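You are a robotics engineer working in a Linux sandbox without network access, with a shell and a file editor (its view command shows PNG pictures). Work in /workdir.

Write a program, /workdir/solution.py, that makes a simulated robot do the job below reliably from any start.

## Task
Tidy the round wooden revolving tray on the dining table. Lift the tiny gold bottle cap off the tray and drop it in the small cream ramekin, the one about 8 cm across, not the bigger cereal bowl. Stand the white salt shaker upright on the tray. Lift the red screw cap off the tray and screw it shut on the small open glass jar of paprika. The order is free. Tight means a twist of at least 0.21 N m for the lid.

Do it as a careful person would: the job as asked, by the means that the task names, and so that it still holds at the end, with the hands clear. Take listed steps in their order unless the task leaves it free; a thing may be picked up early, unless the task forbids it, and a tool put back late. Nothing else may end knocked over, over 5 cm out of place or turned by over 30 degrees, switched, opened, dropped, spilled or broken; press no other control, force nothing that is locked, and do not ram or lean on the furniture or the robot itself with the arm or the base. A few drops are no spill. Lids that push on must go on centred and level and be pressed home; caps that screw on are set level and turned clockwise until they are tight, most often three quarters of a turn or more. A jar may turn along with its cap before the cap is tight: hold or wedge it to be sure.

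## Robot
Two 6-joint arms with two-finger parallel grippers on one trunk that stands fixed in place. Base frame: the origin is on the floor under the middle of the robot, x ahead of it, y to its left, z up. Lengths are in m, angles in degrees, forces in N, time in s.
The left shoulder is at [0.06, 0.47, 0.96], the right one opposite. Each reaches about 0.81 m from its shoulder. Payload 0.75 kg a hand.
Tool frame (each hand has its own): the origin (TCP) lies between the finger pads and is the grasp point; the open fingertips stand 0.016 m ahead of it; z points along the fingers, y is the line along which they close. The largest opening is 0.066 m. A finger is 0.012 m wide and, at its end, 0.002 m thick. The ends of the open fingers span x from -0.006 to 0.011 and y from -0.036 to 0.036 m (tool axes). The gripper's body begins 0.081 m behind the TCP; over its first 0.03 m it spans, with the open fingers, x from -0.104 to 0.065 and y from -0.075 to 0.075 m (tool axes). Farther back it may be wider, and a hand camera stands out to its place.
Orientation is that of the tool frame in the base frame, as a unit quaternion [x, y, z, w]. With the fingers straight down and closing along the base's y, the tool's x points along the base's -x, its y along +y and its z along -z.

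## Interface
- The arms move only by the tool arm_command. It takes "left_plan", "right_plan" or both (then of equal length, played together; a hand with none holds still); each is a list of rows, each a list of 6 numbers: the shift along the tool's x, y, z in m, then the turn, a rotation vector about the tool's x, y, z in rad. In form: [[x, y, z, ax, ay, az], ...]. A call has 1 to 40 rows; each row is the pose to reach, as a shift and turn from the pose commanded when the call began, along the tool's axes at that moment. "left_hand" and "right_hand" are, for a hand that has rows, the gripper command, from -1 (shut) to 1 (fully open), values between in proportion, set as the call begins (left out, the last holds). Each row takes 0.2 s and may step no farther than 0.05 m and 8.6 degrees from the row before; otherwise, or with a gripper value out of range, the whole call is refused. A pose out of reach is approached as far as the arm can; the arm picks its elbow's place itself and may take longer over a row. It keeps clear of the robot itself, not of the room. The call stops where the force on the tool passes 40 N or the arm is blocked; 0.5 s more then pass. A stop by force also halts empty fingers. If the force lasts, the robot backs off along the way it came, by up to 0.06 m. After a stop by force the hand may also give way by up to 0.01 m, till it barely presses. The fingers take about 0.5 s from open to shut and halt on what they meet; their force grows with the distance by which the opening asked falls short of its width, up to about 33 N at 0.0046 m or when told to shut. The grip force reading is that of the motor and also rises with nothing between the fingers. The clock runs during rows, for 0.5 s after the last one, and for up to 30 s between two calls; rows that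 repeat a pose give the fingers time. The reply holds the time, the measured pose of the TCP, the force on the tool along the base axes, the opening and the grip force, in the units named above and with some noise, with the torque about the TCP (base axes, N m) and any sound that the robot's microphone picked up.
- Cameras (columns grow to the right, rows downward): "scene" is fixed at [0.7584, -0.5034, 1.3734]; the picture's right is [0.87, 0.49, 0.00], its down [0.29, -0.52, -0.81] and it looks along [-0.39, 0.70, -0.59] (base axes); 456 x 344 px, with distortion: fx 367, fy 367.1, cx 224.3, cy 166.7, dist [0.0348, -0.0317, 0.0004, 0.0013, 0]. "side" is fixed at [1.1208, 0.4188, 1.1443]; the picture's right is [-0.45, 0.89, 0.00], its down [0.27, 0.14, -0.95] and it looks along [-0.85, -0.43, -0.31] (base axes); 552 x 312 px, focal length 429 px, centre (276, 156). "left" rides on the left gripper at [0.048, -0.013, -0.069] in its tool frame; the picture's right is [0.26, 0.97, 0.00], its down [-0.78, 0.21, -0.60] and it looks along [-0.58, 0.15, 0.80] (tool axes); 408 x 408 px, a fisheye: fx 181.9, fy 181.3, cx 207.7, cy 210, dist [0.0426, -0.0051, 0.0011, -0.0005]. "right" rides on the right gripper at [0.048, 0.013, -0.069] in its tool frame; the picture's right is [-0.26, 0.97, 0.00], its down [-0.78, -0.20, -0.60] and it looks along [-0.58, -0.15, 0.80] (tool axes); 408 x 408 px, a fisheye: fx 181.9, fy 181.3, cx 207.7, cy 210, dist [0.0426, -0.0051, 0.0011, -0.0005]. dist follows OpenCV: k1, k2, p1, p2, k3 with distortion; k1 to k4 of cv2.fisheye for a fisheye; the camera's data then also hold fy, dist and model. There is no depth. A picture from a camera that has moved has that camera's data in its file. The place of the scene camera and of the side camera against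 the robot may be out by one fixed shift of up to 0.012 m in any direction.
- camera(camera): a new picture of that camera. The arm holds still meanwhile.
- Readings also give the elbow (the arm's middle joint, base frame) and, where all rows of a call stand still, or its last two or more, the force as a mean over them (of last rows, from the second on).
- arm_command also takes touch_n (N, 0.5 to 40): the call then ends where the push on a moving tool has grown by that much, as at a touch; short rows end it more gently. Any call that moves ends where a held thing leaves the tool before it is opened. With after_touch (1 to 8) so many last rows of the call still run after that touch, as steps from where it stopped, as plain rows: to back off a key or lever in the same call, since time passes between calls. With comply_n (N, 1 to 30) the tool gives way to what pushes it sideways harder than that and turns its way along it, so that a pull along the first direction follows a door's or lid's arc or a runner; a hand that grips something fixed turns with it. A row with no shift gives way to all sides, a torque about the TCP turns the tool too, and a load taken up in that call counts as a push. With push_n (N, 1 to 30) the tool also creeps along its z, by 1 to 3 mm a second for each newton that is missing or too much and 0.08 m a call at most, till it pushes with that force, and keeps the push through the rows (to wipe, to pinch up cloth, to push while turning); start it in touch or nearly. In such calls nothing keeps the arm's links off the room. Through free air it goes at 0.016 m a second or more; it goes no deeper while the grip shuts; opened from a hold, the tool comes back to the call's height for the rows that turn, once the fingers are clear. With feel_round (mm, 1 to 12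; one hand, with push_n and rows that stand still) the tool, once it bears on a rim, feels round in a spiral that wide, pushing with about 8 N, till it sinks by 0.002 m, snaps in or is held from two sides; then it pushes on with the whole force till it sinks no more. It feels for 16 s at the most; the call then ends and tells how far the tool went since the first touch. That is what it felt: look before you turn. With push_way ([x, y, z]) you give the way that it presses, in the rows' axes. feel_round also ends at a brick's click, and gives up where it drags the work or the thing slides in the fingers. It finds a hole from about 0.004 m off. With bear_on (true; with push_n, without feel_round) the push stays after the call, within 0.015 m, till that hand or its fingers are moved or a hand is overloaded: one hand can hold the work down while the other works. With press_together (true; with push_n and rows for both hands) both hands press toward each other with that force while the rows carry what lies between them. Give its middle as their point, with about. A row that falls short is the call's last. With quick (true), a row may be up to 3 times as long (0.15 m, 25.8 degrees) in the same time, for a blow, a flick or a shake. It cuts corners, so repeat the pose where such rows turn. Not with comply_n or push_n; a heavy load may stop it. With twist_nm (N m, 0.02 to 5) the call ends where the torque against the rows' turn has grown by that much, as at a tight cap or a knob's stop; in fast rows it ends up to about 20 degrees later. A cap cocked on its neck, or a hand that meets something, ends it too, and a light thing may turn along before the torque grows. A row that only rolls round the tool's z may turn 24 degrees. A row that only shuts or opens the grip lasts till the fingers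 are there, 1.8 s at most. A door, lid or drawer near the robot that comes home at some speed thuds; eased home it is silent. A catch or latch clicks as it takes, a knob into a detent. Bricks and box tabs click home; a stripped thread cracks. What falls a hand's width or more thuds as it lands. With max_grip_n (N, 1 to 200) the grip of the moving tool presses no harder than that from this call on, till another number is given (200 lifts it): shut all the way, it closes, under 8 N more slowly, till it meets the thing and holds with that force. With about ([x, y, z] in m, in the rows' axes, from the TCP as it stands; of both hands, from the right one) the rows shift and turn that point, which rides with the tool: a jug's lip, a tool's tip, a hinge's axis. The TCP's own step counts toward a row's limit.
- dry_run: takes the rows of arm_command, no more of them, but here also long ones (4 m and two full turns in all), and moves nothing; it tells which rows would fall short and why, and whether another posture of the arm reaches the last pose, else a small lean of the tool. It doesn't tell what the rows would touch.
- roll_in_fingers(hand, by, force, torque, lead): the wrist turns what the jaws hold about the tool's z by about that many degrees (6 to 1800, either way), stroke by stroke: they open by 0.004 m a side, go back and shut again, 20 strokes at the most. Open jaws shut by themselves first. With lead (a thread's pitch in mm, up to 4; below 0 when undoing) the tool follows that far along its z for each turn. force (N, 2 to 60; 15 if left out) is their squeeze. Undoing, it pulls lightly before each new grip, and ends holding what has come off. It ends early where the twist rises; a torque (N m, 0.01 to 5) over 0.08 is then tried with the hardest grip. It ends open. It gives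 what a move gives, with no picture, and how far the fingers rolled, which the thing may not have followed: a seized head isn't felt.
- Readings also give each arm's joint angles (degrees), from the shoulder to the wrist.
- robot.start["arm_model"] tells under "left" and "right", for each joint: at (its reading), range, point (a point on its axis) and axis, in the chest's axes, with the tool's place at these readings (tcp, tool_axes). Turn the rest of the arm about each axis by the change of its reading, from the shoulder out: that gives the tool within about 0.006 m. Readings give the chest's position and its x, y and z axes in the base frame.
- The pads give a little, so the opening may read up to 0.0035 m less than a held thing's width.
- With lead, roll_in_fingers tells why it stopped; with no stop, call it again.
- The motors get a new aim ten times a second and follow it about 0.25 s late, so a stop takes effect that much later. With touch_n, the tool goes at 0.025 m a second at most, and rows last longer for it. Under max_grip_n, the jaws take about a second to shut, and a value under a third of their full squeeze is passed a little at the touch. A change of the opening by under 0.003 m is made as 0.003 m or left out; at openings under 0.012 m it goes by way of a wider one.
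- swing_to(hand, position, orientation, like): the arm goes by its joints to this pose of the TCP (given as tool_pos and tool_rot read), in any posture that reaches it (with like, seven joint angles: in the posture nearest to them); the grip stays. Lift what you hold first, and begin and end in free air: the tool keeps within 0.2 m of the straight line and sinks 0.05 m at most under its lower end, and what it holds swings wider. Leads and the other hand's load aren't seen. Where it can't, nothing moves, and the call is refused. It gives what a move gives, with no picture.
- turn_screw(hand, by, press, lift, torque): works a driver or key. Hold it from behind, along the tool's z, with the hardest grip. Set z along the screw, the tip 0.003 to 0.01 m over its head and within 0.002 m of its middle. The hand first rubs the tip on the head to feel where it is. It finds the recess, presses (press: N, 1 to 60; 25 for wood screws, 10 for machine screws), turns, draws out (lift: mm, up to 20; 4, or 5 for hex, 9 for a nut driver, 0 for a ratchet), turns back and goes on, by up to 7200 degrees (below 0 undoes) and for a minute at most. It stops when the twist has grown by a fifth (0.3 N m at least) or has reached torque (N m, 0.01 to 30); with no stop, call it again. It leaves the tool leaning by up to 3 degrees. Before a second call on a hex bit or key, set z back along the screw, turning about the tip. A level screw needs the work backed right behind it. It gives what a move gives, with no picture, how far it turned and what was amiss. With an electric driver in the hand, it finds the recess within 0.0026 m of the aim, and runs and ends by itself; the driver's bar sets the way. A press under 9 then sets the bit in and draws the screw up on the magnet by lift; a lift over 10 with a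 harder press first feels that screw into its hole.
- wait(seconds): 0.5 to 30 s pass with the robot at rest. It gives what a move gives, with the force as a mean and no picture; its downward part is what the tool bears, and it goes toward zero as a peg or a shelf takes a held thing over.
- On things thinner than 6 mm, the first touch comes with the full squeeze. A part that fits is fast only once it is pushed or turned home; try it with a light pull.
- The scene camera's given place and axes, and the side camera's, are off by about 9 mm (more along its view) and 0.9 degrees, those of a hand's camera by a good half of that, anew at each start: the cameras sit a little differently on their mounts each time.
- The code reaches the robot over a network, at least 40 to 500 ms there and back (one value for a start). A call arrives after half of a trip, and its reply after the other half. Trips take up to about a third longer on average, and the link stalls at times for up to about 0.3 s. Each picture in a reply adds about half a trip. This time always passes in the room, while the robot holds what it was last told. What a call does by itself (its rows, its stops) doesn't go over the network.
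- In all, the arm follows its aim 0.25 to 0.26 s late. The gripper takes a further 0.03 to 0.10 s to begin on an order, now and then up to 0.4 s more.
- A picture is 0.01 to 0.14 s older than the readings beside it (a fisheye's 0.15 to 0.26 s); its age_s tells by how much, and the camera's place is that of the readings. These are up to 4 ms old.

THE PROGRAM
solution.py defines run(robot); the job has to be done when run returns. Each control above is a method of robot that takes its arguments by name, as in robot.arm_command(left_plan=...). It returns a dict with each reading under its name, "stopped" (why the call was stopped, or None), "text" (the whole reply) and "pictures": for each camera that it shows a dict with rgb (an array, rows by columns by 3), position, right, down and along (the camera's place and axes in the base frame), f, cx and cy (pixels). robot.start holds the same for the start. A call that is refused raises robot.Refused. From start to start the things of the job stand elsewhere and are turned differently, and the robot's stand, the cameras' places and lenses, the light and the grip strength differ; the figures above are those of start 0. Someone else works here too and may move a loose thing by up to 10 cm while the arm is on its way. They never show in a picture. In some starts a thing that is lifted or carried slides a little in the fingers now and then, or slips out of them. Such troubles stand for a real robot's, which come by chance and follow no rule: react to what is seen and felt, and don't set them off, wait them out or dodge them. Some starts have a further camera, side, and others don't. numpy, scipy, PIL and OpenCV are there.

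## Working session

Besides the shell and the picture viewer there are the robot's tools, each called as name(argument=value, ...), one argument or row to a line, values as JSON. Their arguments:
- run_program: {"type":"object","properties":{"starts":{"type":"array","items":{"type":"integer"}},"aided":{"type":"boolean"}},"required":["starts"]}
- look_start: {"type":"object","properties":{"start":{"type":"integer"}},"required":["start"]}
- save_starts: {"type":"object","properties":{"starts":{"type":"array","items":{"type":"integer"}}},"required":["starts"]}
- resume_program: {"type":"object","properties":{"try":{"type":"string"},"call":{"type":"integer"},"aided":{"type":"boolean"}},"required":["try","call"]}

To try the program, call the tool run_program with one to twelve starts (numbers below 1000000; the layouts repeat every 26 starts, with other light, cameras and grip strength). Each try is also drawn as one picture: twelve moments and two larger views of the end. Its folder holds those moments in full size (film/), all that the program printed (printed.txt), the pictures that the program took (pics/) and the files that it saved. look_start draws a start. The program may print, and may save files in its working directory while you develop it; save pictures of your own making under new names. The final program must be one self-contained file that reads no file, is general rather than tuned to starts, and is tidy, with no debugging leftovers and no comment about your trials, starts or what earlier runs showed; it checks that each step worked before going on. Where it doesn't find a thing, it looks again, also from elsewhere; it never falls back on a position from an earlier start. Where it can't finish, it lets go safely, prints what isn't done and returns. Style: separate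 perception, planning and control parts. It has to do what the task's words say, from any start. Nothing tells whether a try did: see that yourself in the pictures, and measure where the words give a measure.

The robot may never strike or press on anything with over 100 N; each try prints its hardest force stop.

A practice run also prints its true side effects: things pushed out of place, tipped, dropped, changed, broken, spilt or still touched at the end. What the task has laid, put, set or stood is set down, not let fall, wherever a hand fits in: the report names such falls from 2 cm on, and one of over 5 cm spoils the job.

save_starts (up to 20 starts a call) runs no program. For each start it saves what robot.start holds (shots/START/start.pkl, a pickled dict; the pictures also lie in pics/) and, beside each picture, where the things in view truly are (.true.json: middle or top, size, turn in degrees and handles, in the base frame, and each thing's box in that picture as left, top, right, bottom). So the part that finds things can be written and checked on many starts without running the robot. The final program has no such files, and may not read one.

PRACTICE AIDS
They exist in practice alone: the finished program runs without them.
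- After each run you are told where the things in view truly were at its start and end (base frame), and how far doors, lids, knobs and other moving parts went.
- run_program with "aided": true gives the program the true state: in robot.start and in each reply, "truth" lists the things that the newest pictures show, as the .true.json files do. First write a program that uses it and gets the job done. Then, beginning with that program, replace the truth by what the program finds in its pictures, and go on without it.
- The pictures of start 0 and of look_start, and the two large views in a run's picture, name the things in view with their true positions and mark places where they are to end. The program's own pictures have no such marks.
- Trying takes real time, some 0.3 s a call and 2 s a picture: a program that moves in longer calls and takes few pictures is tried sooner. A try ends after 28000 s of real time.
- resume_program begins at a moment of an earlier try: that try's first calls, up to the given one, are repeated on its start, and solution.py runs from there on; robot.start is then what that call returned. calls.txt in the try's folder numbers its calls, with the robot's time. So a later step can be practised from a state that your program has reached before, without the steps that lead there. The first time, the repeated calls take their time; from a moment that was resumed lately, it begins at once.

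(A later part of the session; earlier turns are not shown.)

```bash
cd /workdir/dev; cat src/c_cam.py src/d_find.py
```

```text
# ======================================================================================
# Perception: cameras and calibration
# ======================================================================================

class View:
    """A picture with its camera's lens and place."""

    FINGER_TIP = np.array([(x, y, 0.018) for x in (-0.004, 0.005) for y in (-0.002, 0.005)])
    FINGER_ROOT = np.array([(x, y, -0.055) for x in (-0.026, 0.025) for y in (-0.001, 0.04)])

    def __init__(self, picture):
        self.rgb = np.ascontiguousarray(picture["rgb"])
        self.pose = make_pose(picture["position"], from_axes([picture[k] for k in ("right", "down", "along")]))
        self.focal = np.array([picture["f"], picture.get("fy", picture["f"])], float)
        self.centre = np.array([picture["cx"], picture["cy"]], float)
        self.fisheye = picture.get("model") == "fisheye"
        self.dist = np.array(picture.get("dist", np.zeros(5)), float)
        self.clear = np.ones(self.rgb.shape[:2], np.uint8)    # 1 where the hand hides nothing

    @property
    def eye(self):
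        return self.pose[:3, 3]

    def _bend(self, angle):
        return 1 + sum(k * angle ** (2 * i + 2) for i, k in enumerate(self.dist))

    def project(self, points):
        local = (np.asarray(points, float) - self.eye) @ self.pose[:3, :3]
        if self.fisheye:
            radius = np.hypot(local[..., 0], local[..., 1]) + 1e-12
            angle = np.minimum(np.arctan2(radius, local[..., 2]), 1.6)
            flat = local[..., :2] * (angle * self._bend(angle) / radius)[..., None]
        else:
            k1, k2, p1, p2, k3 = self.dist
            x, y = np.moveaxis(np.clip(local[..., :2] / np.maximum(local[..., 2:], 1e-6), -1.2, 1.2), -1, 0)
            r2 = x * x + y * y
            gain = 1 + r2 * (k1 + r2 * (k2 + r2 * k3))
            flat = np.stack([x * gain + 2 * p1 * x * y + p2 * (r2 + 2 * x * x),
                             y * gain + p1 * (r2 + 2 * y * y) + 2 * p2 * x * y], -1)
        return flat * self.focal + self.centre

    def bearings(self, pixels):
        """Unit rays through the pixels of a hand camera, along the camera's own axes."""
        flat = (np.asarray(pixels, float) - self.centre) / self.focal
        angle = bent = np.linalg.norm(flat, axis=-1, keepdims=True) + 1e-12
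        for _ in range(8):
            angle = bent / self._bend(angle)
        return np.concatenate([flat * np.sin(angle) / bent, np.cos(angle)], -1)

    def hide_hand(self, tool, gap, loaded):
        """Blanks out a hand camera's dark border, its own hand and, if loaded, a small thing between the fingers."""
        rays = self.bearings(np.moveaxis(np.indices(self.clear.shape)[::-1], 0, -1))
        self.clear[(rays[..., 2] < 0.47) | (rays @ self.pose[:3, :3].T @ tool[:3, 2] < 0.25)] = 0
        share = np.linspace(0, 1, 30)[:, None, None]
        finger = (1 - share) * self.FINGER_TIP + share * self.FINGER_ROOT + (0, gap / 2, 0)
        pieces = [piece * (1, mirror, 1) for piece in np.hstack([finger[:-1], finger[1:]]) for mirror in (1, -1)]
        if loaded:
            pieces.append(np.vstack([circle(height * UP, gap / 2 + 0.003) for height in (gap - 0.042, 0.018)]))
        for piece in pieces:
            corners = np.round(self.project(carry(tool, piece))).astype(np.int32)
            cv2.fillConvexPoly(self.clear, cv2.convexHull(corners), 0)

    def sample(self, points):
        """The colours seen at a grid of points, and whether each is in clear view."""
        columns, rows = np.moveaxis(self.project(points).astype(np.float32), -1, 0)
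        return (cv2.remap(self.rgb, columns, rows, cv2.INTER_LINEAR),
                cv2.remap(self.clear, columns, rows, cv2.INTER_NEAREST).astype(np.float32))


class Calibration:
    """What the readings get wrong: each joint's zero, each hand camera's mount, the table's height.

    Features matched between the hand cameras' pictures must be seen along rays that meet, and
    those on the table top must meet in one level plane.
    """

    SPREAD = np.r_[np.tile([2 * DEG] * 6 + [0.004] * 3 + [0.35 * DEG] * 3, 2), 0.01]
    USUAL_TABLE_HEIGHT = 0.75

    def __init__(self, chains):
        self.chains = chains
        self.values = np.zeros(len(self.SPREAD))
        self.length_errors = dict.fromkeys(SIDES, 0.0)              # how much longer each hand has proved by touch
        self.level_errors = {side: np.zeros(3) for side in SIDES}   # how far off each is reckoned when it is held level

    def _of(self, side):
        return self.values[12 * SIDES.index(side):][:12]

    def zeros(self, side):
        return self._of(side)[:6]

    @property
    def table(self):
        """The table frame's origin in the base frame."""
        return (self.USUAL_TABLE_HEIGHT + self.values[-1]) * UP

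    def felt(self, side, error):
        """Takes in that the fingertips, at a touch, were reckoned too high by error."""
        self.length_errors[side] = np.clip(self.length_errors[side] + error, -0.012, 0.012)

    def _shift(self, side, pose):
        return self.table + self.level_errors[side] * (1 - pose[2, 2] ** 2)

    def _hand_pose(self, side, angles):
        pose = self.chains[side].forward(angles + self.zeros(side))[0]
        return make_pose(-self._shift(side, pose)) @ pose

    def tool_pose(self, side, angles):
        return self._hand_pose(side, angles) @ make_pose(self.length_errors[side] * UP)

    def chain_pose(self, side, pose):
        """Where the arm's chain ends, in the base frame, when the tool truly stands at pose."""
        return make_pose(self._shift(side, pose)) @ pose @ make_pose(-self.length_errors[side] * UP)

    def camera_pose(self, side, angles, read_pose):
        mount = inverse(self.chains[side].forward(angles)[0]) @ read_pose
        return self._hand_pose(side, angles) @ nudged(mount, self._of(side)[6:])

    def fit(self, shots):
        """Fits to shots, a list of (side, joint angles, view as read); gives the agreeing matches' count."""
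        features = [self._features(view) for _, _, view in shots]
        for gate, scales in ((0.2, (0.06, 0.04, 0.02, 0.01, 0.006, 0.004, 0.003)), (0.02, (0.003,) + (0.002,) * 5)):
            matches = self._match(features, self._poses(shots), gate)
            for scale in scales:
                self._improve(shots, matches, scale, with_table=gate < 0.1)
        return int((np.abs(self._misfit(shots, matches)[0]) < 0.004).sum())

    def _poses(self, shots):
        return np.array([self.camera_pose(side, angles, view.pose) for side, angles, view in shots])

    @staticmethod
    def _features(view):
        lit = (cv2.medianBlur(view.rgb.max(2), 9) > 60).astype(np.uint8)
        sift = cv2.SIFT_create(1200, contrastThreshold=0.008, edgeThreshold=8, enable_precise_upscale=True)
        points, looks = sift.detectAndCompute(cv2.cvtColor(view.rgb, cv2.COLOR_RGB2GRAY),
                                              cv2.erode(lit, np.ones((7, 7), np.uint8)))
        if len(points) < 2:
            return np.zeros((0, 3)), np.zeros((0, 128))
        return view.bearings([p.pt for p in points]), np.sqrt(looks / looks.sum(1, keepdims=True))

    @staticmethod
    def _match(features, poses, gate):
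        found = [np.zeros((0, 8))]
        for i, j in itertools.combinations(range(len(poses)), 2):
            (rays_i, looks_i), (rays_j, looks_j) = features[i], features[j]
            if not (len(rays_i) and len(rays_j)):
                continue
            planes = unit(np.cross(rays_i @ poses[i, :3, :3].T, poses[j, :3, 3] - poses[i, :3, 3]))
            unlike = np.sqrt(np.maximum(0, 2 - 2 * looks_i @ looks_j.T))
            unlike[np.abs(planes @ poses[j, :3, :3] @ rays_j.T) > gate] = 9
            best, second = np.partition(unlike, 1, axis=1)[:, :2].T
            mate = unlike.argmin(1)
            keep = (best < 0.8 * second) & (best < 0.45) & (unlike.argmin(0)[mate] == np.arange(len(mate)))
            keep &= np.linalg.norm(rays_i - rays_j[mate], axis=1) > 0.02    # else it rides with the hand
            found.append(np.c_[np.tile([i, j], (keep.sum(), 1)), rays_i[keep], rays_j[mate[keep]]])
        return np.vstack(found)

    def _misfit(self, shots, matches):
        """For each match, as angles: by how much its rays miss each other, and miss on the table top."""
        poses = self._poses(shots)
        first, second = poses[matches[:, 0].astype(int)], poses[matches[:, 1].astype(int)]
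        u = np.einsum("nij,nj->ni", first[:, :3, :3], matches[:, 2:5])
        v = np.einsum("nij,nj->ni", second[:, :3, :3], matches[:, 5:8])
        base = second[:, :3, 3] - first[:, :3, 3]
        across_u, across_v = np.cross(base, u), np.cross(base, v)
        miss = (across_u * v).sum(1) / np.sqrt((across_u ** 2 + across_v ** 2).sum(1) + 1e-12)
        on_table = u * (first[:, 2, 3] / np.maximum(-u[:, 2], 1e-3))[:, None]
        along = (np.cross(unit(on_table - base), v) * unit(across_u)).sum(1) / 2
        return miss, np.where((u[:, 2] < -0.5) & (v[:, 2] < -0.5), along, 1.0)

    def _improve(self, shots, matches, scale, with_table):
        misfit = np.concatenate(self._misfit(shots, matches))
        weight = 1 / (1 + (misfit / scale) ** 2) ** 2
        weight[len(matches):] *= weight[:len(matches)] * with_table
        weight /= (3 * scale) ** 2
        slopes = np.zeros((len(misfit), len(self.values)))
        for k in range(len(self.values)):
            self.values[k] += 1e-6
            slopes[:, k] = (np.concatenate(self._misfit(shots, matches)) - misfit) / 1e-6
            self.values[k] -= 1e-6
        normal = slopes.T @ (slopes * weight[:, None]) + np.diag(self.SPREAD ** -2)
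        self.values -= np.linalg.solve(normal, slopes.T @ (weight * misfit) + self.values / self.SPREAD ** 2)


# ======================================================================================
# Perception: finding the things
# ======================================================================================

REDNESS = np.array([1.0, -2.0, 1.0])


def ramp(value, nothing, full):
    return np.clip((value - nothing) / (full - nothing), 0, 1)


def hue_and_chroma(rgb):
    """Hue from 0 (red) to 1 (yellow), and chroma from 0 (grey) to 1, for warm colours."""
    red, green, blue = np.moveaxis(rgb.astype(np.float32), -1, 0)
    return (green - blue) / np.maximum(red - blue, 1), (red - blue) / np.maximum(red, 1)


def red(rgb):
    hue, chroma = hue_and_chroma(rgb)
    return ramp(hue, 0.36, 0.26) * ramp(chroma, 0.08, 0.18)


def crimson(rgb):
    """A strict red, which dark wood is not."""
    return ramp(rgb @ REDNESS / np.maximum(rgb[..., 0], 1), 0.25, 0.5)


def glossy_red(rgb):
    return np.maximum(red(rgb), 0.75 * ramp(rgb.min(-1), 190.0, 220.0))


def pale(rgb):
    return ramp(np.abs(hue_and_chroma(rgb)[1]), 0.42, 0.28) * ramp(rgb.max(-1), 80.0, 130.0)


def glossy_gold(rgb):
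    hue, chroma = hue_and_chroma(rgb)
    warm = np.maximum(ramp(hue, 0.25, 0.55), ramp(chroma, 0.2, 0.1)) * ramp(chroma, -0.2, -0.08)
    return warm * ramp(rgb.max(-1), 50.0, 80.0)


def wooden(rgb):
    hue, chroma = hue_and_chroma(rgb)
    return ramp(np.abs(hue - 0.5), 0.25, 0.15) * ramp(chroma, 0.25, 0.4)


class Shape(NamedTuple):
    """A round thing, and how it is known from above: by a circular edge and by a coloured patch."""

    name: str
    radius: float
    height: float
    edge: tuple         # height and radius
    patch: tuple        # height and radius
    tint: Callable
    convincing: float   # the least score that counts as seeing it in a single picture


TRAY = Shape("tray", 0.165, 0.040, (0.027, 0.155), (0.027, 0.14), wooden, 0.25)
CAP = Shape("bottle cap", 0.0145, 0.006, (0.005, 0.0138), (0.006, 0.010), glossy_gold, 0.45)
LID = Shape("red cap", 0.0195, 0.018, (0.017, 0.019), (0.018, 0.015), glossy_red, 0.45)
RAMEKIN = Shape("ramekin", 0.042, 0.041, (0.040, 0.041), (0.038, 0.034), pale, 0.42)
SHAKER = Shape("salt shaker", 0.021, 0.082, (0.069, 0.0155), (0.072, 0.011), pale, 0.5)
JAR = Shape("jar", 0.0215, 0.1005, (0.099, 0.0165), (0.050, 0.012), red, 0.24)
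CAPPED_JAR = Shape("capped jar", 0.0215, 0.106, (0.105, 0.019), (0.106, 0.016), glossy_red, 0.45)
TRAY_FLOOR = 0.027


def from_afar(shape):
    """How a thing is known from a distance: the glass jar by the top of its paprika."""
    return JAR._replace(edge=(0.058, 0.018), patch=(0.058, 0.012), convincing=0.45) if shape is JAR else shape


def edge_directions(rgb):
    """The edges of a picture as complex numbers: the angle is twice the normal's, the size up to 1."""
    lab = cv2.GaussianBlur(cv2.cvtColor(rgb, cv2.COLOR_RGB2Lab) * np.float32([0.6, 1.5, 1.5]), (0, 0), 0.9)
    slope = (cv2.Sobel(lab, -1, 0, 1) + 1j * cv2.Sobel(lab, -1, 1, 0)) / 8
    return (slope ** 2).sum(-1) / ((np.abs(slope) ** 2).sum(-1) + 3.0 ** 2)


def level_grid(middle, half, step):
    """Points in the level plane through middle, up to half away along x and along y."""
    xs, ys = (c + step * np.arange(-round(h / step), round(h / step) + 1) for c, h in zip(middle, half))
    return np.stack(np.meshgrid(xs, ys, middle[2], indexing="ij"), -1)[:, :, 0]


def score_places(shape, views, middle, half, step):
    """A grid of places for the thing's foot, and how well its edge and patch show at each, up to 1."""
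    count = int(shape.edge[1] / step) + 4
    offsets = step * (np.arange(-count, count + 1)[:, None] + 1j * np.arange(-count, count + 1))
    ring = np.exp(-0.5 * ((np.abs(offsets) - shape.edge[1]) / (0.5 * step + 0.0002)) ** 2)
    ring, radial = ring / ring.sum(), np.exp(2j * np.angle(offsets))
    disc = (np.abs(offsets) <= shape.patch[1]) / (np.abs(offsets) <= shape.patch[1]).sum()
    grid = level_grid(middle, np.add(half, count * step), step)
    fit, tint, weights = np.zeros((3,) + grid.shape[:2])
    for view in views:
        rgb, clear = view.sample(grid + shape.edge[0] * UP)
        clear = cv2.erode(clear, np.ones((3, 3)))
        edges, edge_seen = edge_directions(rgb) * clear, cv2.filter2D(clear, -1, ring)
        rgb, clear = view.sample(grid + shape.patch[0] * UP)
        patch_seen = cv2.filter2D(clear, -1, disc)
        sight = view.eye - grid - shape.edge[0] * UP
        weight = (ramp(edge_seen, 0.4, 0.9) * ramp(patch_seen, 0.2, 0.7)
                  * ramp(unit(sight)[..., 2], 0.45, 0.8) / (sight ** 2).sum(-1))
        fit += weight / np.maximum(edge_seen, 0.4) * (cv2.filter2D(edges.real, -1, ring * radial.real)
                                                      + cv2.filter2D(edges.imag, -1, ring * radial.imag))
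        tint += weight / np.maximum(patch_seen, 0.2) * cv2.filter2D(shape.tint(rgb) * clear, -1, disc)
        weights += weight
    inner = (slice(count, -count),) * 2
    return grid[inner], (np.maximum(fit, 0) * tint ** 2 / (weights + 1.0) ** 3)[inner]


def shows(shape, view, place):
    """Whether the thing's colour shows where its patch should be, from any side."""
    rgb, clear = view.sample(np.array([circle(place + shape.patch[0] * UP, 0.6 * shape.patch[1])]))
    return (shape.tint(rgb) * clear).sum() >= 0.3 * clear.sum()


def pinpoint(shape, view, place):
    """The exact place of a flat cylinder, from its top edge and the near part of its foot."""
    around = spokes(np.arange(0, 360, 10) * DEG)
    near = around[around @ spokes(heading(place, view.eye)) > 0.3]
    outward = np.vstack([around, near])
    outline = shape.edge[1] * outward + np.outer(np.arange(len(outward)) < len(around), shape.height * UP)
    places = level_grid(place, (0.004, 0.004), 0.0004).reshape(-1, 3)
    inner, outer = (view.sample(places[:, None] + outline + way * outward)[0] for way in (-0.0007, 0.0007))
    return places[np.sqrt(np.linalg.norm(outer.astype(float) - inner, axis=-1)).sum(1).argmax()]


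def red_edge(view, points, outward, reach):
    """How far along outward from each point a red thing ends, and how sharply."""
    along = np.arange(-reach, reach, 0.0001)
    rgb = view.sample(points[:, None] + along[:, None] * outward[:, None])[0]
    fall = -np.gradient(cv2.GaussianBlur(rgb @ REDNESS, (0, 0), 3, sigmaY=0.1), axis=1)
    return along[fall.argmax(1)], np.maximum(fall.max(1), 1e-6)


def robust_fit(slopes, values, weights, prior=0.0):
    """Least squares that pays little heed to values which are off by over a few tenths of a millimetre."""
    solution = np.zeros(slopes.shape[1])
    for scale in (0.004, 0.002, 0.001, 0.0005, 0.0003):
        weighted = slopes.T * weights / (1 + ((values - slopes @ solution) / scale) ** 2)
        solution = np.linalg.solve(weighted @ slopes + np.diag(prior + np.full(len(solution), 1e-6)), weighted @ values)
    return solution, np.mean(np.abs(values - slopes @ solution) < 0.0005)


def jar_axis(view, place):
    """The jar's place, from the disc of paprika that shows through its mouth from straight above."""
    outward, middle, radius = spokes(np.arange(0, 360, 5) * DEG), place + 0.07 * UP, 0.0142
    for reach in (0.005, 0.002):
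        offsets, sharpness = red_edge(view, middle + radius * outward, outward, reach)
        change, agreement = robust_fit(np.c_[outward[:, :2], np.ones(len(outward))], offsets, sharpness)
        middle, radius = middle + (*change[:2], 0), radius + change[2]
    return middle - 0.07 * UP if agreement > 0.6 else None


def lid_from_above(view, lid):
    """The pose of the held red cap's foot, from its near lower edge and its far upper edge; lid is the expected one."""
    fan = spokes(heading((0, 0), carry(inverse(lid), view.eye)) + np.arange(-54, 55, 3) * DEG)
    points = np.vstack([LID.radius * fan, 0.017 * UP - 0.0188 * fan])
    for reach in (0.007, 0.0025, 0.0012):
        normals = unit(np.cross(np.cross(UP, points), points - carry(inverse(lid), view.eye)))
        normals *= np.sign((normals * (points - LID.height / 2 * UP)).sum(1, keepdims=True))
        offsets, sharpness = red_edge(view, carry(lid, points), normals @ lid[:3, :3].T, reach)
        shift, agreement = robust_fit(normals, offsets, sharpness / sharpness.mean(), prior=np.array([0, 0, 0.15]))
        lid = lid @ make_pose(shift)
    return lid if agreement > 0.6 else None


def lid_from_beside(view, foot):
    """How far from the expected foot the red cap on the jar shows from the side, if it shows."""
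    near, heights = heading(foot, view.eye), np.arange(0.0013, 0.017, 0.0019)
    fan, aside = LID.radius * spokes(near + np.arange(-63, 64, 9) * DEG), spokes(near + np.pi / 2)
    inside = np.vstack([fan + height * UP for height in heights])
    around = np.vstack([fan + height * UP for height in (-0.0027, -0.0007, 0.0185, 0.0205)]
                       + [np.outer(heights, UP) + reach * aside for reach in (-0.022, -0.02, 0.02, 0.022)])
    shift = np.zeros(3)
    for step, count in ((0.0025, 12), (0.0005, 7)):
        shifts = shift + step * np.array(list(itertools.product(range(-count, count + 1), repeat=3)))
        within, without = (crimson(view.sample(foot + shifts[:, None] + points)[0]) for points in (inside, around))
        scores = within.mean(1) - without.mean(1) - 60 * (shifts ** 2).sum(1)
        shift = shifts[scores.argmax()]
    return shift if scores.max() > 0.35 else None


def table_margin(views, grid, tray):
    """How many cells within the table top each point of a level grid lies; the top has the tray's colour."""
    chromas = []
    for view in views:
        rgb, clear = view.sample(grid)
        counts = (clear > 0) & (unit(view.eye - grid)[..., 2] > 0.6) & (rgb.max(-1) > 70)
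        chromas.append(np.ma.masked_array(hue_and_chroma(rgb)[1], ~counts))
    chroma = np.ma.median(np.ma.array(chromas), axis=0).filled(0)
    top = (chroma > 0.8 * np.median(chroma[apart(grid, tray) < TRAY.radius])).astype(np.uint8)
    top = cv2.morphologyEx(top, cv2.MORPH_CLOSE, np.ones((5, 5)))
    cv2.drawContours(top, cv2.findContours(top, cv2.RETR_EXTERNAL, cv2.CHAIN_APPROX_SIMPLE)[0], -1, 1, cv2.FILLED)
    return cv2.distanceTransform(top, cv2.DIST_L2, 5)


def gold_share(view, ramekin):
    """How much of what shows through the ramekin's mouth is gold rather than cream."""
    grid = level_grid(ramekin + RAMEKIN.height * UP, (0.04, 0.04), 0.0007)
    rgb, clear = view.sample(grid)
    inside = (apart(grid, ramekin) < 0.033) & (clear > 0)
    chroma = hue_and_chroma(rgb)[1][inside]
    return np.mean(chroma > np.median(chroma) + 0.2) if inside.any() else 0.0
```

```bash
cd /workdir/dev; cat src/f_ctrl.py
```

```text
# ======================================================================================
# Control
# ======================================================================================

class Friction:
    """How far a joint's command must lie beyond its angle: a sag, and a lag along the way it moves.

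    Both are learnt, joint by joint, from where moves in free air end.
    """

    SAG = np.array([0.0, -1.2, -0.2, 0.0, -0.1, 0.0]) * DEG
    LAG = np.array([0.12, 1.05, 0.35, 0.15, 0.18, 0.18]) * DEG

    def __init__(self):
        self.state = np.c_[self.SAG, self.LAG]
        self.doubt = np.array([np.diag([(0.5 * DEG) ** 2, (0.25 * lag) ** 2]) for lag in self.LAG])
        self.way = np.zeros(6)

    def head(self, step):
        """Notes a step of the joints; gives the way in which each now bears, from -1 to 1."""
        self.way = np.clip(self.way + step / (0.08 * DEG), -1, 1)
        return self.way

    def offset(self, way):
        return self.state[:, 0] + self.state[:, 1] * way

    def unsettle(self, sag, lag=0.0):
        self.doubt[:, 0, 0] += sag ** 2
        self.doubt[:, 1, 1] += lag ** 2

    def learn(self, shortfall, travel):
        self.unsettle((0.04 + travel) * self.LAG + 0.02 * DEG, (0.02 + 0.4 * travel) * self.LAG)
        for joint in np.flatnonzero(np.abs(self.way) == 1):
            slope, doubt = np.array([1.0, self.way[joint]]), self.doubt[joint]
            gain = doubt @ slope / (slope @ doubt @ slope + ((0.08 + travel) * DEG) ** 2)
            self.state[joint] += gain * np.clip(shortfall[joint], -2 * self.LAG[joint], 2 * self.LAG[joint])
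            doubt -= np.outer(gain, slope @ doubt)
        self.state[:, 1] = np.clip(self.state[:, 1], 0.4 * self.LAG, 2 * self.LAG)


class Arm:
    """One arm, spoken to in true poses."""

    STIFFNESS = np.array([40.0, 170.0, 150.0, 10.0, 35.0, 10.0])    # of the joints, in N m a radian

    def __init__(self, rig, side):
        self.rig, self.side = rig, side
        self.chain = rig.calibration.chains[side]
        self.friction = Friction()
        self.aim = self._read_pose()    # the pose last commanded, as the motors reckon it
        self.eye = None                 # the camera's place in the tool frame
        self.load = None

    def _reading(self, name):
        return np.array(self.rig.readings[f"{self.side}_{name}"], float)

    def _read_pose(self):
        return make_pose(self._reading("tool_pos"), Rotation.from_quat(self._reading("tool_rot")).as_matrix())

    @property
    def angles(self):
        return self.chain.blend(self._read_pose(), self._reading("joint angles")[self.chain.index] * DEG)

    @property
    def pose(self):
        return self.rig.calibration.tool_pose(self.side, self.angles)

    @property
    def shoulder(self):
        return self.chain.shoulder - self.rig.calibration.table

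    @property
    def gap(self):
        return float(self._reading("finger_gap"))

    @property
    def twist(self):
        """The torque on the tool against a clockwise roll."""
        return float(-self._reading("torque") @ self.pose[:3, 2])

    def resume(self):
        """After a stop the arm is commanded to where it stands."""
        self.aim = self._read_pose()
        self.friction.unsettle(0.5 * Friction.LAG)

    @property
    def least_slope(self):
        """How far the upper arm must rise from the shoulder, to stay off that joint's end."""
        return self.chain.least_slope - self.rig.calibration.zeros(self.side)[1] + 0.7 * DEG

    def chain_pose(self, pose):
        return self.rig.calibration.chain_pose(self.side, pose)

    def angles_for(self, pose, near):
        zeros = self.rig.calibration.zeros(self.side)
        return self.chain.solve(self.chain_pose(pose), near + zeros) - zeros

    def posture_for(self, pose):
        """The joint angles for pose with the elbow bent upward and the forearm rolled as little as can be."""
        down, left = wrist_bends(self, pose)
        towards = heading((0, 0), wrist_from_shoulder(self, pose)) * self.chain.axes[0, 2]
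        return self.angles_for(pose, np.array([towards, 0, 90 * DEG, 0, np.copysign(np.hypot(down, left), down), 0]))

    def reading_error(self, pose):
        """How far from the hand's true place the motors reckon its body, at pose."""
        read = self.chain.forward(self.posture_for(pose))[0]
        return carry(read, -0.09 * UP) - self.rig.calibration.table - carry(pose, -0.09 * UP)

    def swing(self, pose):
        """Goes to pose joint by joint, which also leads out of a full stretch and through a straight wrist."""
        for angles in np.linspace(self.angles, self.posture_for(pose), 3)[1:]:
            aim, like = self.chain.forward(angles)[0], np.zeros(7)
            like[self.chain.index] = angles / DEG
            self.friction.head(angles - self.angles)
            self.rig.call("swing_to", {self: aim}, hand=self.side, position=aim[:3, 3].tolist(), like=like.tolist(),
                          orientation=Rotation.from_matrix(aim[:3, :3]).as_quat().tolist())
        self.friction.unsettle(0.3 * Friction.LAG)

    def commands(self, poses, press):
        """The motor poses that bring the tool through the poses, pressing down with a force; the last joint angles."""
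        friction, path = self.friction, [self.angles]
        for pose in poses:
            path.append(self.angles_for(pose, path[-1]))
        before = friction.way
        offsets = [friction.offset((before + friction.head(path[1] - path[0])) / 2)]
        offsets += [friction.offset(friction.head(end - start)) for start, end in zip(path, path[1:])]
        rows = [self.chain.forward(angles + offset - press * self.chain.slopes(angles)[1][2] / self.STIFFNESS)[0]
                for angles, offset in zip(path, offsets)]
        return self._spaced(rows + rows[-1:]), path[-1]

    def _spaced(self, commands):
        """The commands with more in between, so that no row is too long."""
        result, last = [], self.aim
        for command in commands:
            step = between(last, command)
            count = int(max(np.linalg.norm(step[:3]) / 0.049, np.linalg.norm(step[3:]) / (8.5 * DEG))) + 1
            result += [nudged(last, step * (k + 1) / count) for k in range(count)]
            last = command
        return result

    def rows(self, commands):
        steps = [inverse(self.aim) @ command for command in commands]
        return [np.r_[step[:3, 3], rotvec_of(step[:3, :3])].tolist() for step in steps]

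    def follow(self, poses):
        """Goes through the poses in free air."""
        self.rig.move({self: poses})

    def go(self, pose, step=0.02):
        """Goes straight to pose in free air."""
        self.follow(line(self.pose, pose, step))

    def creep(self, poses):
        """Goes to each pose in turn, so that each move corrects the one before."""
        for pose in poses:
            self.go(pose)

    def work(self, poses, press=0.0):
        """Goes through the poses in touch with something, pressing down with a force."""
        self.rig.play({self: self.commands(poses, press)[0]})

    def _sink(self, pose, depth, step):
        """Goes down in steps through pose and on by depth; yields how far the tool sinks with each."""
        heights = np.arange(self.pose[2, 3] - pose[2, 3], -depth - step, -step)[1:]
        commands = self.commands([raised(pose, height) for height in heights], 0.0)[0]
        self.rig.play({self: commands[:-len(heights)]})
        for command in commands[-len(heights):-1]:
            height = self.pose[2, 3]
            self.rig.play({self: [command] * 2})
            yield height - self.pose[2, 3]

    def lower_to_touch(self, pose, depth):
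        """Goes down through pose and on by depth at most; tells whether something has stopped the tool."""
        return any(sunk < 0.001 for sunk in self._sink(pose, depth, 0.003))

    def lower_to(self, pose):
        """Goes down the last few millimetres to pose without passing it by much."""
        steps = self._sink(pose, 0.003, 0.001)
        while self.pose[2, 3] > pose[2, 3] + 0.0005 and next(steps, None) is not None:
            pass

    def relax(self):
        """Commands the joints to where they stand, so that they bear neither way against their friction."""
        self.friction.way = np.zeros(6)
        self.rig.play({self: self._spaced([self.chain.forward(self.angles + self.friction.offset(0))[0]])})

    def roll(self, angle, advance):
        """Rolls the hand clockwise about its fingers and moves it along them."""
        self.rig.play({self: self._spaced([self.aim @ make_pose(advance * UP, turn(angle * UP))])})

    def settle(self, pose, within=0.001, tries=4):
        """Corrects the command until the tool truly stands at pose, in free air."""
        for _ in range(tries):
            error = between(self.pose, pose)
            if np.linalg.norm(error[:3] * (1, 1, 0.5)) < within and np.linalg.norm(error[3:]) < 10 * within:
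                return
            self.go(pose)

    def grip(self, gap):
        """Opens or shuts the fingers to gap while the arm stands."""
        self.rig.play({self: [self.aim] * 2}, **{f"{self.side}_hand": float(np.clip(2 * gap / FULL_GAP - 1, -1, 1))})

    def holds(self, shape):
        """Whether the shut fingers stand as far apart as the thing is wide."""
        return 1.3 * shape.radius < self.gap < 2 * shape.radius + 0.004

    def check_load(self):
        if self.load and not self.holds(self.load.shape):
            raise Trouble(f"the {self.load.shape.name} slipped out of the fingers")

    def look(self):
        view = self.rig.picture(self.side)
        self.place_view(view, self.angles, self.gap)
        return view

    def place_view(self, view, angles, gap):
        """Puts a picture taken at these joint angles where its camera truly was."""
        tool = self.rig.calibration.tool_pose(self.side, angles)
        view.pose = self.rig.calibration.camera_pose(self.side, angles, view.pose)
        view.hide_hand(tool, gap, self.load is not None)
        self.eye = carry(inverse(tool), view.eye)


class Rig:
    """The robot: its readings, its calibration and its two arms."""

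    CHUNK = 40

    def __init__(self, robot):
        self.robot = robot
        self.readings = dict(robot.start)
        chest = np.array(robot.start["chest position"])
        self.calibration = Calibration({side: Chain(robot.start["arm_model"][side], chest) for side in SIDES})
        self.arms = {side: Arm(self, side) for side in SIDES}

    def picture(self, camera):
        return View(self.robot.camera(camera=camera)["pictures"][camera])

    def move(self, paths):
        """Takes arms along their paths together, through free air."""
        for tries_left in (2, 1, 0):
            starts = {arm: arm.pose for arm in paths}
            plans = {arm: arm.commands(poses, 0.0) for arm, poses in paths.items()}
            try:
                self.play({arm: plan[0] for arm, plan in plans.items()})
                break
            except ForceStop:
                # Near a straight elbow the joints' friction alone can read as a push; a real one stops it again.
                if not (tries_left and any(arm.angles[2] < 60 * DEG for arm in paths)):
                    raise
                paths = {arm: poses[np.argmin([np.linalg.norm(between(arm.pose, pose)) for pose in poses]):]
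                         for arm, poses in paths.items()}
        for arm, (_, angles) in plans.items():
            arm.friction.learn(angles - arm.angles, np.linalg.norm(between(starts[arm], arm.pose)[:3]))

    def play(self, commands, **options):
        """Plays lists of motor poses, one for each arm that is to move."""
        count = max(map(len, commands.values()))
        commands = {arm: poses + poses[-1:] * (count - len(poses)) for arm, poses in commands.items()}
        for first in range(0, count, self.CHUNK):
            parts = {arm: poses[first:first + self.CHUNK] for arm, poses in commands.items()}
            plans = {f"{arm.side}_plan": arm.rows(part) for arm, part in parts.items()}
            self.call("arm_command", {arm: part[-1] for arm, part in parts.items()}, **plans, **options)

    def call(self, control, aims, **arguments):
        """Makes a call that moves arms to new aims."""
        try:
            reply = getattr(self.robot, control)(**arguments)
        except self.robot.Refused as refusal:
            raise Trouble(f"a move was refused ({refusal})") from refusal
        self.readings.update(reply)
        stop = reply["stopped"] or next((key for key in reply if "out of reach" in key), None)
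        for arm, aim in aims.items():
            if stop:
                arm.resume()
            else:
                arm.aim = aim
        if stop:
            raise (ForceStop if "passed its limit" in stop else Trouble)(f"a move was stopped ({stop})")
```

```bash
cd /workdir/dev; sed -n 1,300p src/g_job.py
```

```text
# ======================================================================================
# The job
# ======================================================================================

class Handler:
    """Finding, taking and leaving things, each with its check."""

    def __init__(self, robot):
        self.rig, self.scene = Rig(robot), Scene()
        self.arms = list(self.rig.arms.values())
        self.misses = Counter()    # how often the fingers have missed each thing
        self.tray_turn = 0.0

    # ---- moving ----

    def other(self, arm):
        return next(other for other in self.arms if other is not arm)

    def travel(self, arm, goal):
        """Takes the hand to goal, over whatever stands in the way."""
        way = self.scene.route(arm, goal)
        if way[0][2, 3] > arm.pose[2, 3] + 0.003:
            arm.go(way[0])
        arm.follow(thinned(way, 0.02 if arm.load else 0.04))
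        if abs(way[-1][2, 3] - goal[2, 3]) > 0.003:
            arm.go(goal)
        arm.check_load()

    def park(self, arm):
        home = survey_pose(arm, SURVEY[-1])
        if wrist_bends(arm, arm.pose)[0] < LEAST_BEND / 2 or arm.angles[4] < 0:
            arm.go(within_reach(arm, raised(arm.pose, max(0.22 - arm.pose[2, 3], 0))))
            arm.swing(home)
        elif np.linalg.norm(between(arm.pose, home)[:3]) > 0.05:
            self.travel(arm, home)

    # ---- looking ----

    def survey_shots(self):
        """Moves the hands over the table; gives their pictures with the joint angles, as read."""
        stops = [(self.arms, stop) for stop in SURVEY]
        stops += [([arm], stop) for arm in self.arms for stop in SURVEY_ALONE + SURVEY[-1:]]
        shots = []
        for arms, stop in stops:
            self.rig.move({arm: arc(arm, arm.pose, survey_pose(arm, stop)) for arm in arms})
            if len(arms) > 1 or stop in SURVEY_ALONE:
                shots += [(arm.side, arm.angles, self.rig.picture(arm.side)) for arm in arms]
        return shots

    def placed(self, shots):
        for side, angles, view in shots:
            self.rig.arms[side].place_view(view, angles, self.rig.arms[side].gap)
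        return [view for _, _, view in shots]

    def note(self, shape, views, middle=Scene.MIDDLE, half=Scene.HALF):
        """Notes where many pictures show a thing; tells whether they do."""
        place, score = self.scene.best_place(shape, views, middle, half, 0.002)
        if score > 0.4 * from_afar(shape).convincing:
            self.scene.places[shape] = place
        return shape in self.scene.places

    def survey(self):
        """Calibrates the arms and cameras, and notes where everything stands."""
        for arm in self.arms:
            if arm.angles[2] < 30 * DEG:
                arm.swing(survey_pose(arm, SURVEY[0]))
        shots = self.survey_shots()
        if self.rig.calibration.fit(shots) < 300:
            raise Trouble("the hand cameras show too little to calibrate by")
        views = self.placed(shots)
        if not self.note(TRAY, views):
            raise Trouble("the tray is not to be seen")
        for shape in (LID, CAP):
            self.note(shape, views, self.scene.places[TRAY], (TRAY.edge[1],) * 2)
        for shape in (RAMEKIN, SHAKER, JAR):
            self.note(shape, views)
        grid = level_grid(Scene.MIDDLE, Scene.HALF, 0.005)
        inside = 0.005 * table_margin(views, grid, self.scene.places[TRAY]) > JAR.radius + 0.013
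        self.scene.standing_room = grid[::2, ::2][inside[::2, ::2]]

    def spot(self, shape, view, reach=0.125):
        """Notes where one picture shows a thing, near where it was last seen; gives that place or None."""
        expected = self.scene.places[shape]
        place, score = self.scene.best_place(shape, [view], expected, (reach, reach), 0.001)
        if place is None or score < shape.convincing * (0.6 if apart(place, expected) < 0.012 else 1):
            return None
        self.scene.places[shape], self.scene.ruled_out = place, []
        return place

    def look_round(self, shape):
        """Looks for a thing from several sides above where it was last seen; tells whether it is there."""
        place = self.scene.places[shape]
        arm = min(self.arms, key=lambda arm: (arm.load is None, apart(arm.shoulder, place)))
        self.park(self.other(arm))
        for yaw in (0, 70, -70):
            self.travel(arm, vantage(arm, place, yaw * DEG))
            if self.spot(shape, arm.look(), 0.16) is not None:
                return True
        return False

    def search(self, shape):
        """Finds a thing that is not where it was, first near by, then all over the table."""
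        if shape in self.scene.places and self.look_round(shape):
            return
        self.scene.places.pop(shape, None)
        if any(arm.load for arm in self.arms):
            raise Trouble(f"the {shape.name} is not where it was")
        for arm in self.arms:
            self.park(arm)
        views = self.placed(self.survey_shots())
        self.scene.ruled_out = []
        while len(self.scene.ruled_out) < 4 and self.note(shape, views):
            if self.look_round(shape):
                return
            self.scene.ruled_out.append(self.scene.places.pop(shape))
        raise Trouble(f"the {shape.name} is not to be seen")

    def whereabouts(self, shape):
        if shape not in self.scene.places:
            self.search(shape)
        return self.scene.places[shape]

    def stands(self, shape, place, within):
        """Whether a thing is seen standing at place."""
        return self.look_round(shape) and apart(self.scene.places[shape], place) < within

    # ---- taking ----

    def approach(self, shape, plan):
        """Brings an open hand close to a thing, looking anew on the way; gives the choice that plan makes for it."""
        close = BITES[shape].look
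        height = far = max(close, 0.09)
        for _ in range(6):
            expected = self.whereabouts(shape)
            choice = plan(expected)
            if not choice:
                raise Trouble(f"no hand gets at the {shape.name}")
            self.park(self.other(choice.arm))
            self.travel(choice.arm, lookout(choice.arm, choice.pose, height))
            place = self.spot(shape, choice.arm.look())
            if place is None:
                self.search(shape)
            elif height == close and np.linalg.norm(place - expected) < 0.006:
                return choice._replace(pose=make_pose(place - expected) @ choice.pose)
            height = close if place is not None and apart(place, expected) < 0.02 else far
        raise Trouble(f"the {shape.name} is not found twice in one place")

    def straddle_flat(self, arm, shape, pose):
        """Sets the fingertips either side of a flat thing, just clear of the ground, which they first feel for."""
        expected = self.scene.places[shape]
        arm.grip(BITES[shape].gap)
        arm.creep(raised(pose, height) for height in (0.018, 0.011))
        if not arm.lower_to_touch(pose, 0.016):
            raise Trouble(f"the fingertips met nothing beside the {shape.name}")
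        error = lowest_tip(arm.pose) - expected[2]
        arm.go(raised(arm.pose, 0.016))
        view = arm.look()
        if error > 0.01 or self.spot(shape, view, 0.007) is None:
            self.withdraw(arm, BITES[shape].gap)
            raise Trouble(f"the {shape.name} is no longer between the fingers")
        self.rig.calibration.felt(arm.side, error)
        place = self.scene.places[shape] = pinpoint(shape, view, self.scene.places[shape])
        pose = make_pose(place - expected + (place[2] + 0.0013 - lowest_tip(pose)) * UP) @ pose
        arm.creep(raised(pose, height) for height in (0.009, 0.004))
        arm.lower_to(pose)

    def straddle_tall(self, arm, shape, pose):
        """Brings the fingers either side of a tall thing, as long as it is seen to stay there."""
        for distance in (0.06, 0.04, 0.02):
            arm.go(backed(arm, pose, distance))
            if not shows(shape, arm.look(), self.scene.places[shape]):
                self.withdraw(arm)
                raise Trouble(f"the {shape.name} is no longer before the fingers")
        arm.creep(backed(arm, pose, distance) for distance in (0.008, 0.0))

    def pick(self, shape, plan):
        """Grips a thing in the way that plan chooses for its place; gives that choice."""
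        choice = self.approach(shape, plan)
        arm, pose = choice.arm, choice.pose
        (self.straddle_flat if shape.height < 0.02 else self.straddle_tall)(arm, shape, pose)
        arm.grip(0)
        if not arm.holds(shape):
            self.misses[shape] += 1
            self.withdraw(arm, BITES[shape].gap)
            raise Trouble(f"the fingers missed the {shape.name}")
        place = self.scene.places.pop(shape)
        arm.load = Load(shape, place, stance(arm, pose)[3], wrist_bends(arm, pose),
                        arm.pose[2, 3] - place[2], inverse(arm.pose) @ make_pose(place))
        return choice

    def fetch(self, shape, plan, most_tilt):
        """Grips a thing by plan(arm, place, most_tilt); if no hand can, the thing is first brought nearer."""
        def direct(place):
            return cheapest(plan(arm, place, most_tilt) for arm in self.arms)

        def handover(place):
            return cheapest(self.scene.transfer(arm, shape, place, spots, most_tilt) for arm in self.arms)

        if self.misses[shape] > 1 and self.tray_angle(self.whereabouts(shape)):
            self.turn_tray(self.tray_angle(self.scene.places[shape]))
        for _ in range(3):
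            place = self.whereabouts(shape)
            if direct(place):
                break
            spots = list(itertools.islice(filter(direct, self.scene.handover_spots(self.arms, shape)[:30]), 0, 12, 4))
            if handover(place):
                choice = self.pick(shape, handover)
                self.set_down(choice.arm, choice.detail)
            elif self.tray_angle(place):
                self.turn_tray(self.tray_angle(place))
        return self.pick(shape, direct)

    # ---- leaving ----

    def withdraw(self, arm, gap=FULL_GAP):
        """Opens the hand and draws it back."""
        arm.grip(gap)
        arm.load = None
        arm.go(backed(arm, arm.pose, 0.06))
        if gap < FULL_GAP:
            arm.grip(FULL_GAP)

    def land(self, arm, pose):
        """Lowers the held thing through pose until it stands, and lets go of it."""
        shape = arm.load.shape
        if not arm.lower_to_touch(pose, 0.02):
            raise Trouble(f"the {shape.name} met nothing to stand on")
        place = carry(arm.pose, arm.load.foot[:3, 3])
        self.scene.places[shape] = np.r_[place[:2], self.scene.ground(place)]
        arm.relax()
        self.withdraw(arm, BITES[shape].gap)

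    def set_down(self, arm, place):
        """Carries the held thing to place and stands it there."""
        choice = self.scene.leave(arm, place)
        if not choice:
            raise Trouble(f"there is no room to set the {arm.load.shape.name} down")
        pose = raised(choice.pose, place[2] + arm.load.hang - choice.pose[2, 3])
        self.travel(arm, raised(pose, 0.022))
        arm.go(raised(pose, 0.015))
        self.land(arm, pose)

    def let_go(self):
        """Frees both hands safely, the higher one first; what one still holds is set down."""
        for arm in sorted(self.arms, key=lambda arm: -arm.pose[2, 3]):
            load = arm.load
            if load and arm.holds(load.shape):
                if load.shape is CAPPED_JAR:
                    self.land(arm, raised(arm.pose, -0.004))
                else:
                    self.set_down(arm, load.origin)
            elif load or arm.gap < FULL_GAP - 0.003:
                if load:
                    self.scene.places[load.shape] = arm.pose[:3, 3] * (1, 1, 0)
                arm.relax()
                self.withdraw(arm, FULL_GAP if load else HOLD_GAP)
        for arm in sorted(self.arms, key=lambda arm: -arm.pose[2, 3]):
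            self.park(arm)

    # ---- the revolving tray ----

    def tray_angle(self, place):
        """How far to turn the tray to bring place nearer to a shoulder; 0 if that is of no use."""
        tray = self.scene.places[TRAY]
        shoulder = min((arm.shoulder for arm in self.arms), key=lambda shoulder: apart(shoulder, tray))
        angle = wrap(heading(tray, shoulder) - heading(tray, place))
        useful = place[2] > 0 and apart(place, tray) > 0.02 and abs(angle) > 25 * DEG and apart(place, shoulder) > 0.57
        return np.clip(angle, -90 * DEG, 90 * DEG) if useful else 0.0

    def turn_tray(self, angle):
        """Takes the tray round anticlockwise with a light press of the shut fingertips."""
        choice = cheapest(self.scene.tray_stroke(arm, angle) for arm in self.arms)
        if not choice:
            raise Trouble("no hand can turn the tray")
        arm, tray = choice.arm, self.scene.places[TRAY]
        self.park(self.other(arm))
        self.travel(arm, raised(choice.pose, 0.04))
        arm.grip(0.004)
        arm.go(raised(choice.pose, 0.012))
        if not arm.lower_to_touch(choice.pose, 0.014):
            raise Trouble("the fingertips did not meet the tray")
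        poses = [raised(pose, arm.pose[2, 3] - choice.pose[2, 3]) for pose in choice.detail]
        arm.work([arm.pose], press=4)
        arm.work(poses, press=4)
        arm.go(raised(arm.pose, 0.04))
        arm.grip(FULL_GAP)
        self.tray_turn += angle
        for shape, place in self.scene.places.items():
            if place[2] > 0:
                self.scene.places[shape] = carry(swivel(tray, angle * UP), place)

    def turn_tray_back(self):
        while abs(wrap(self.tray_turn)) > 5 * DEG:
            self.turn_tray(np.clip(-wrap(self.tray_turn), -90 * DEG, 90 * DEG))


class Job(Handler):
    """The three steps of the job."""

    # Where to aim, relative to the jar's mouth as seen, each time the red cap has landed on the rim.
```

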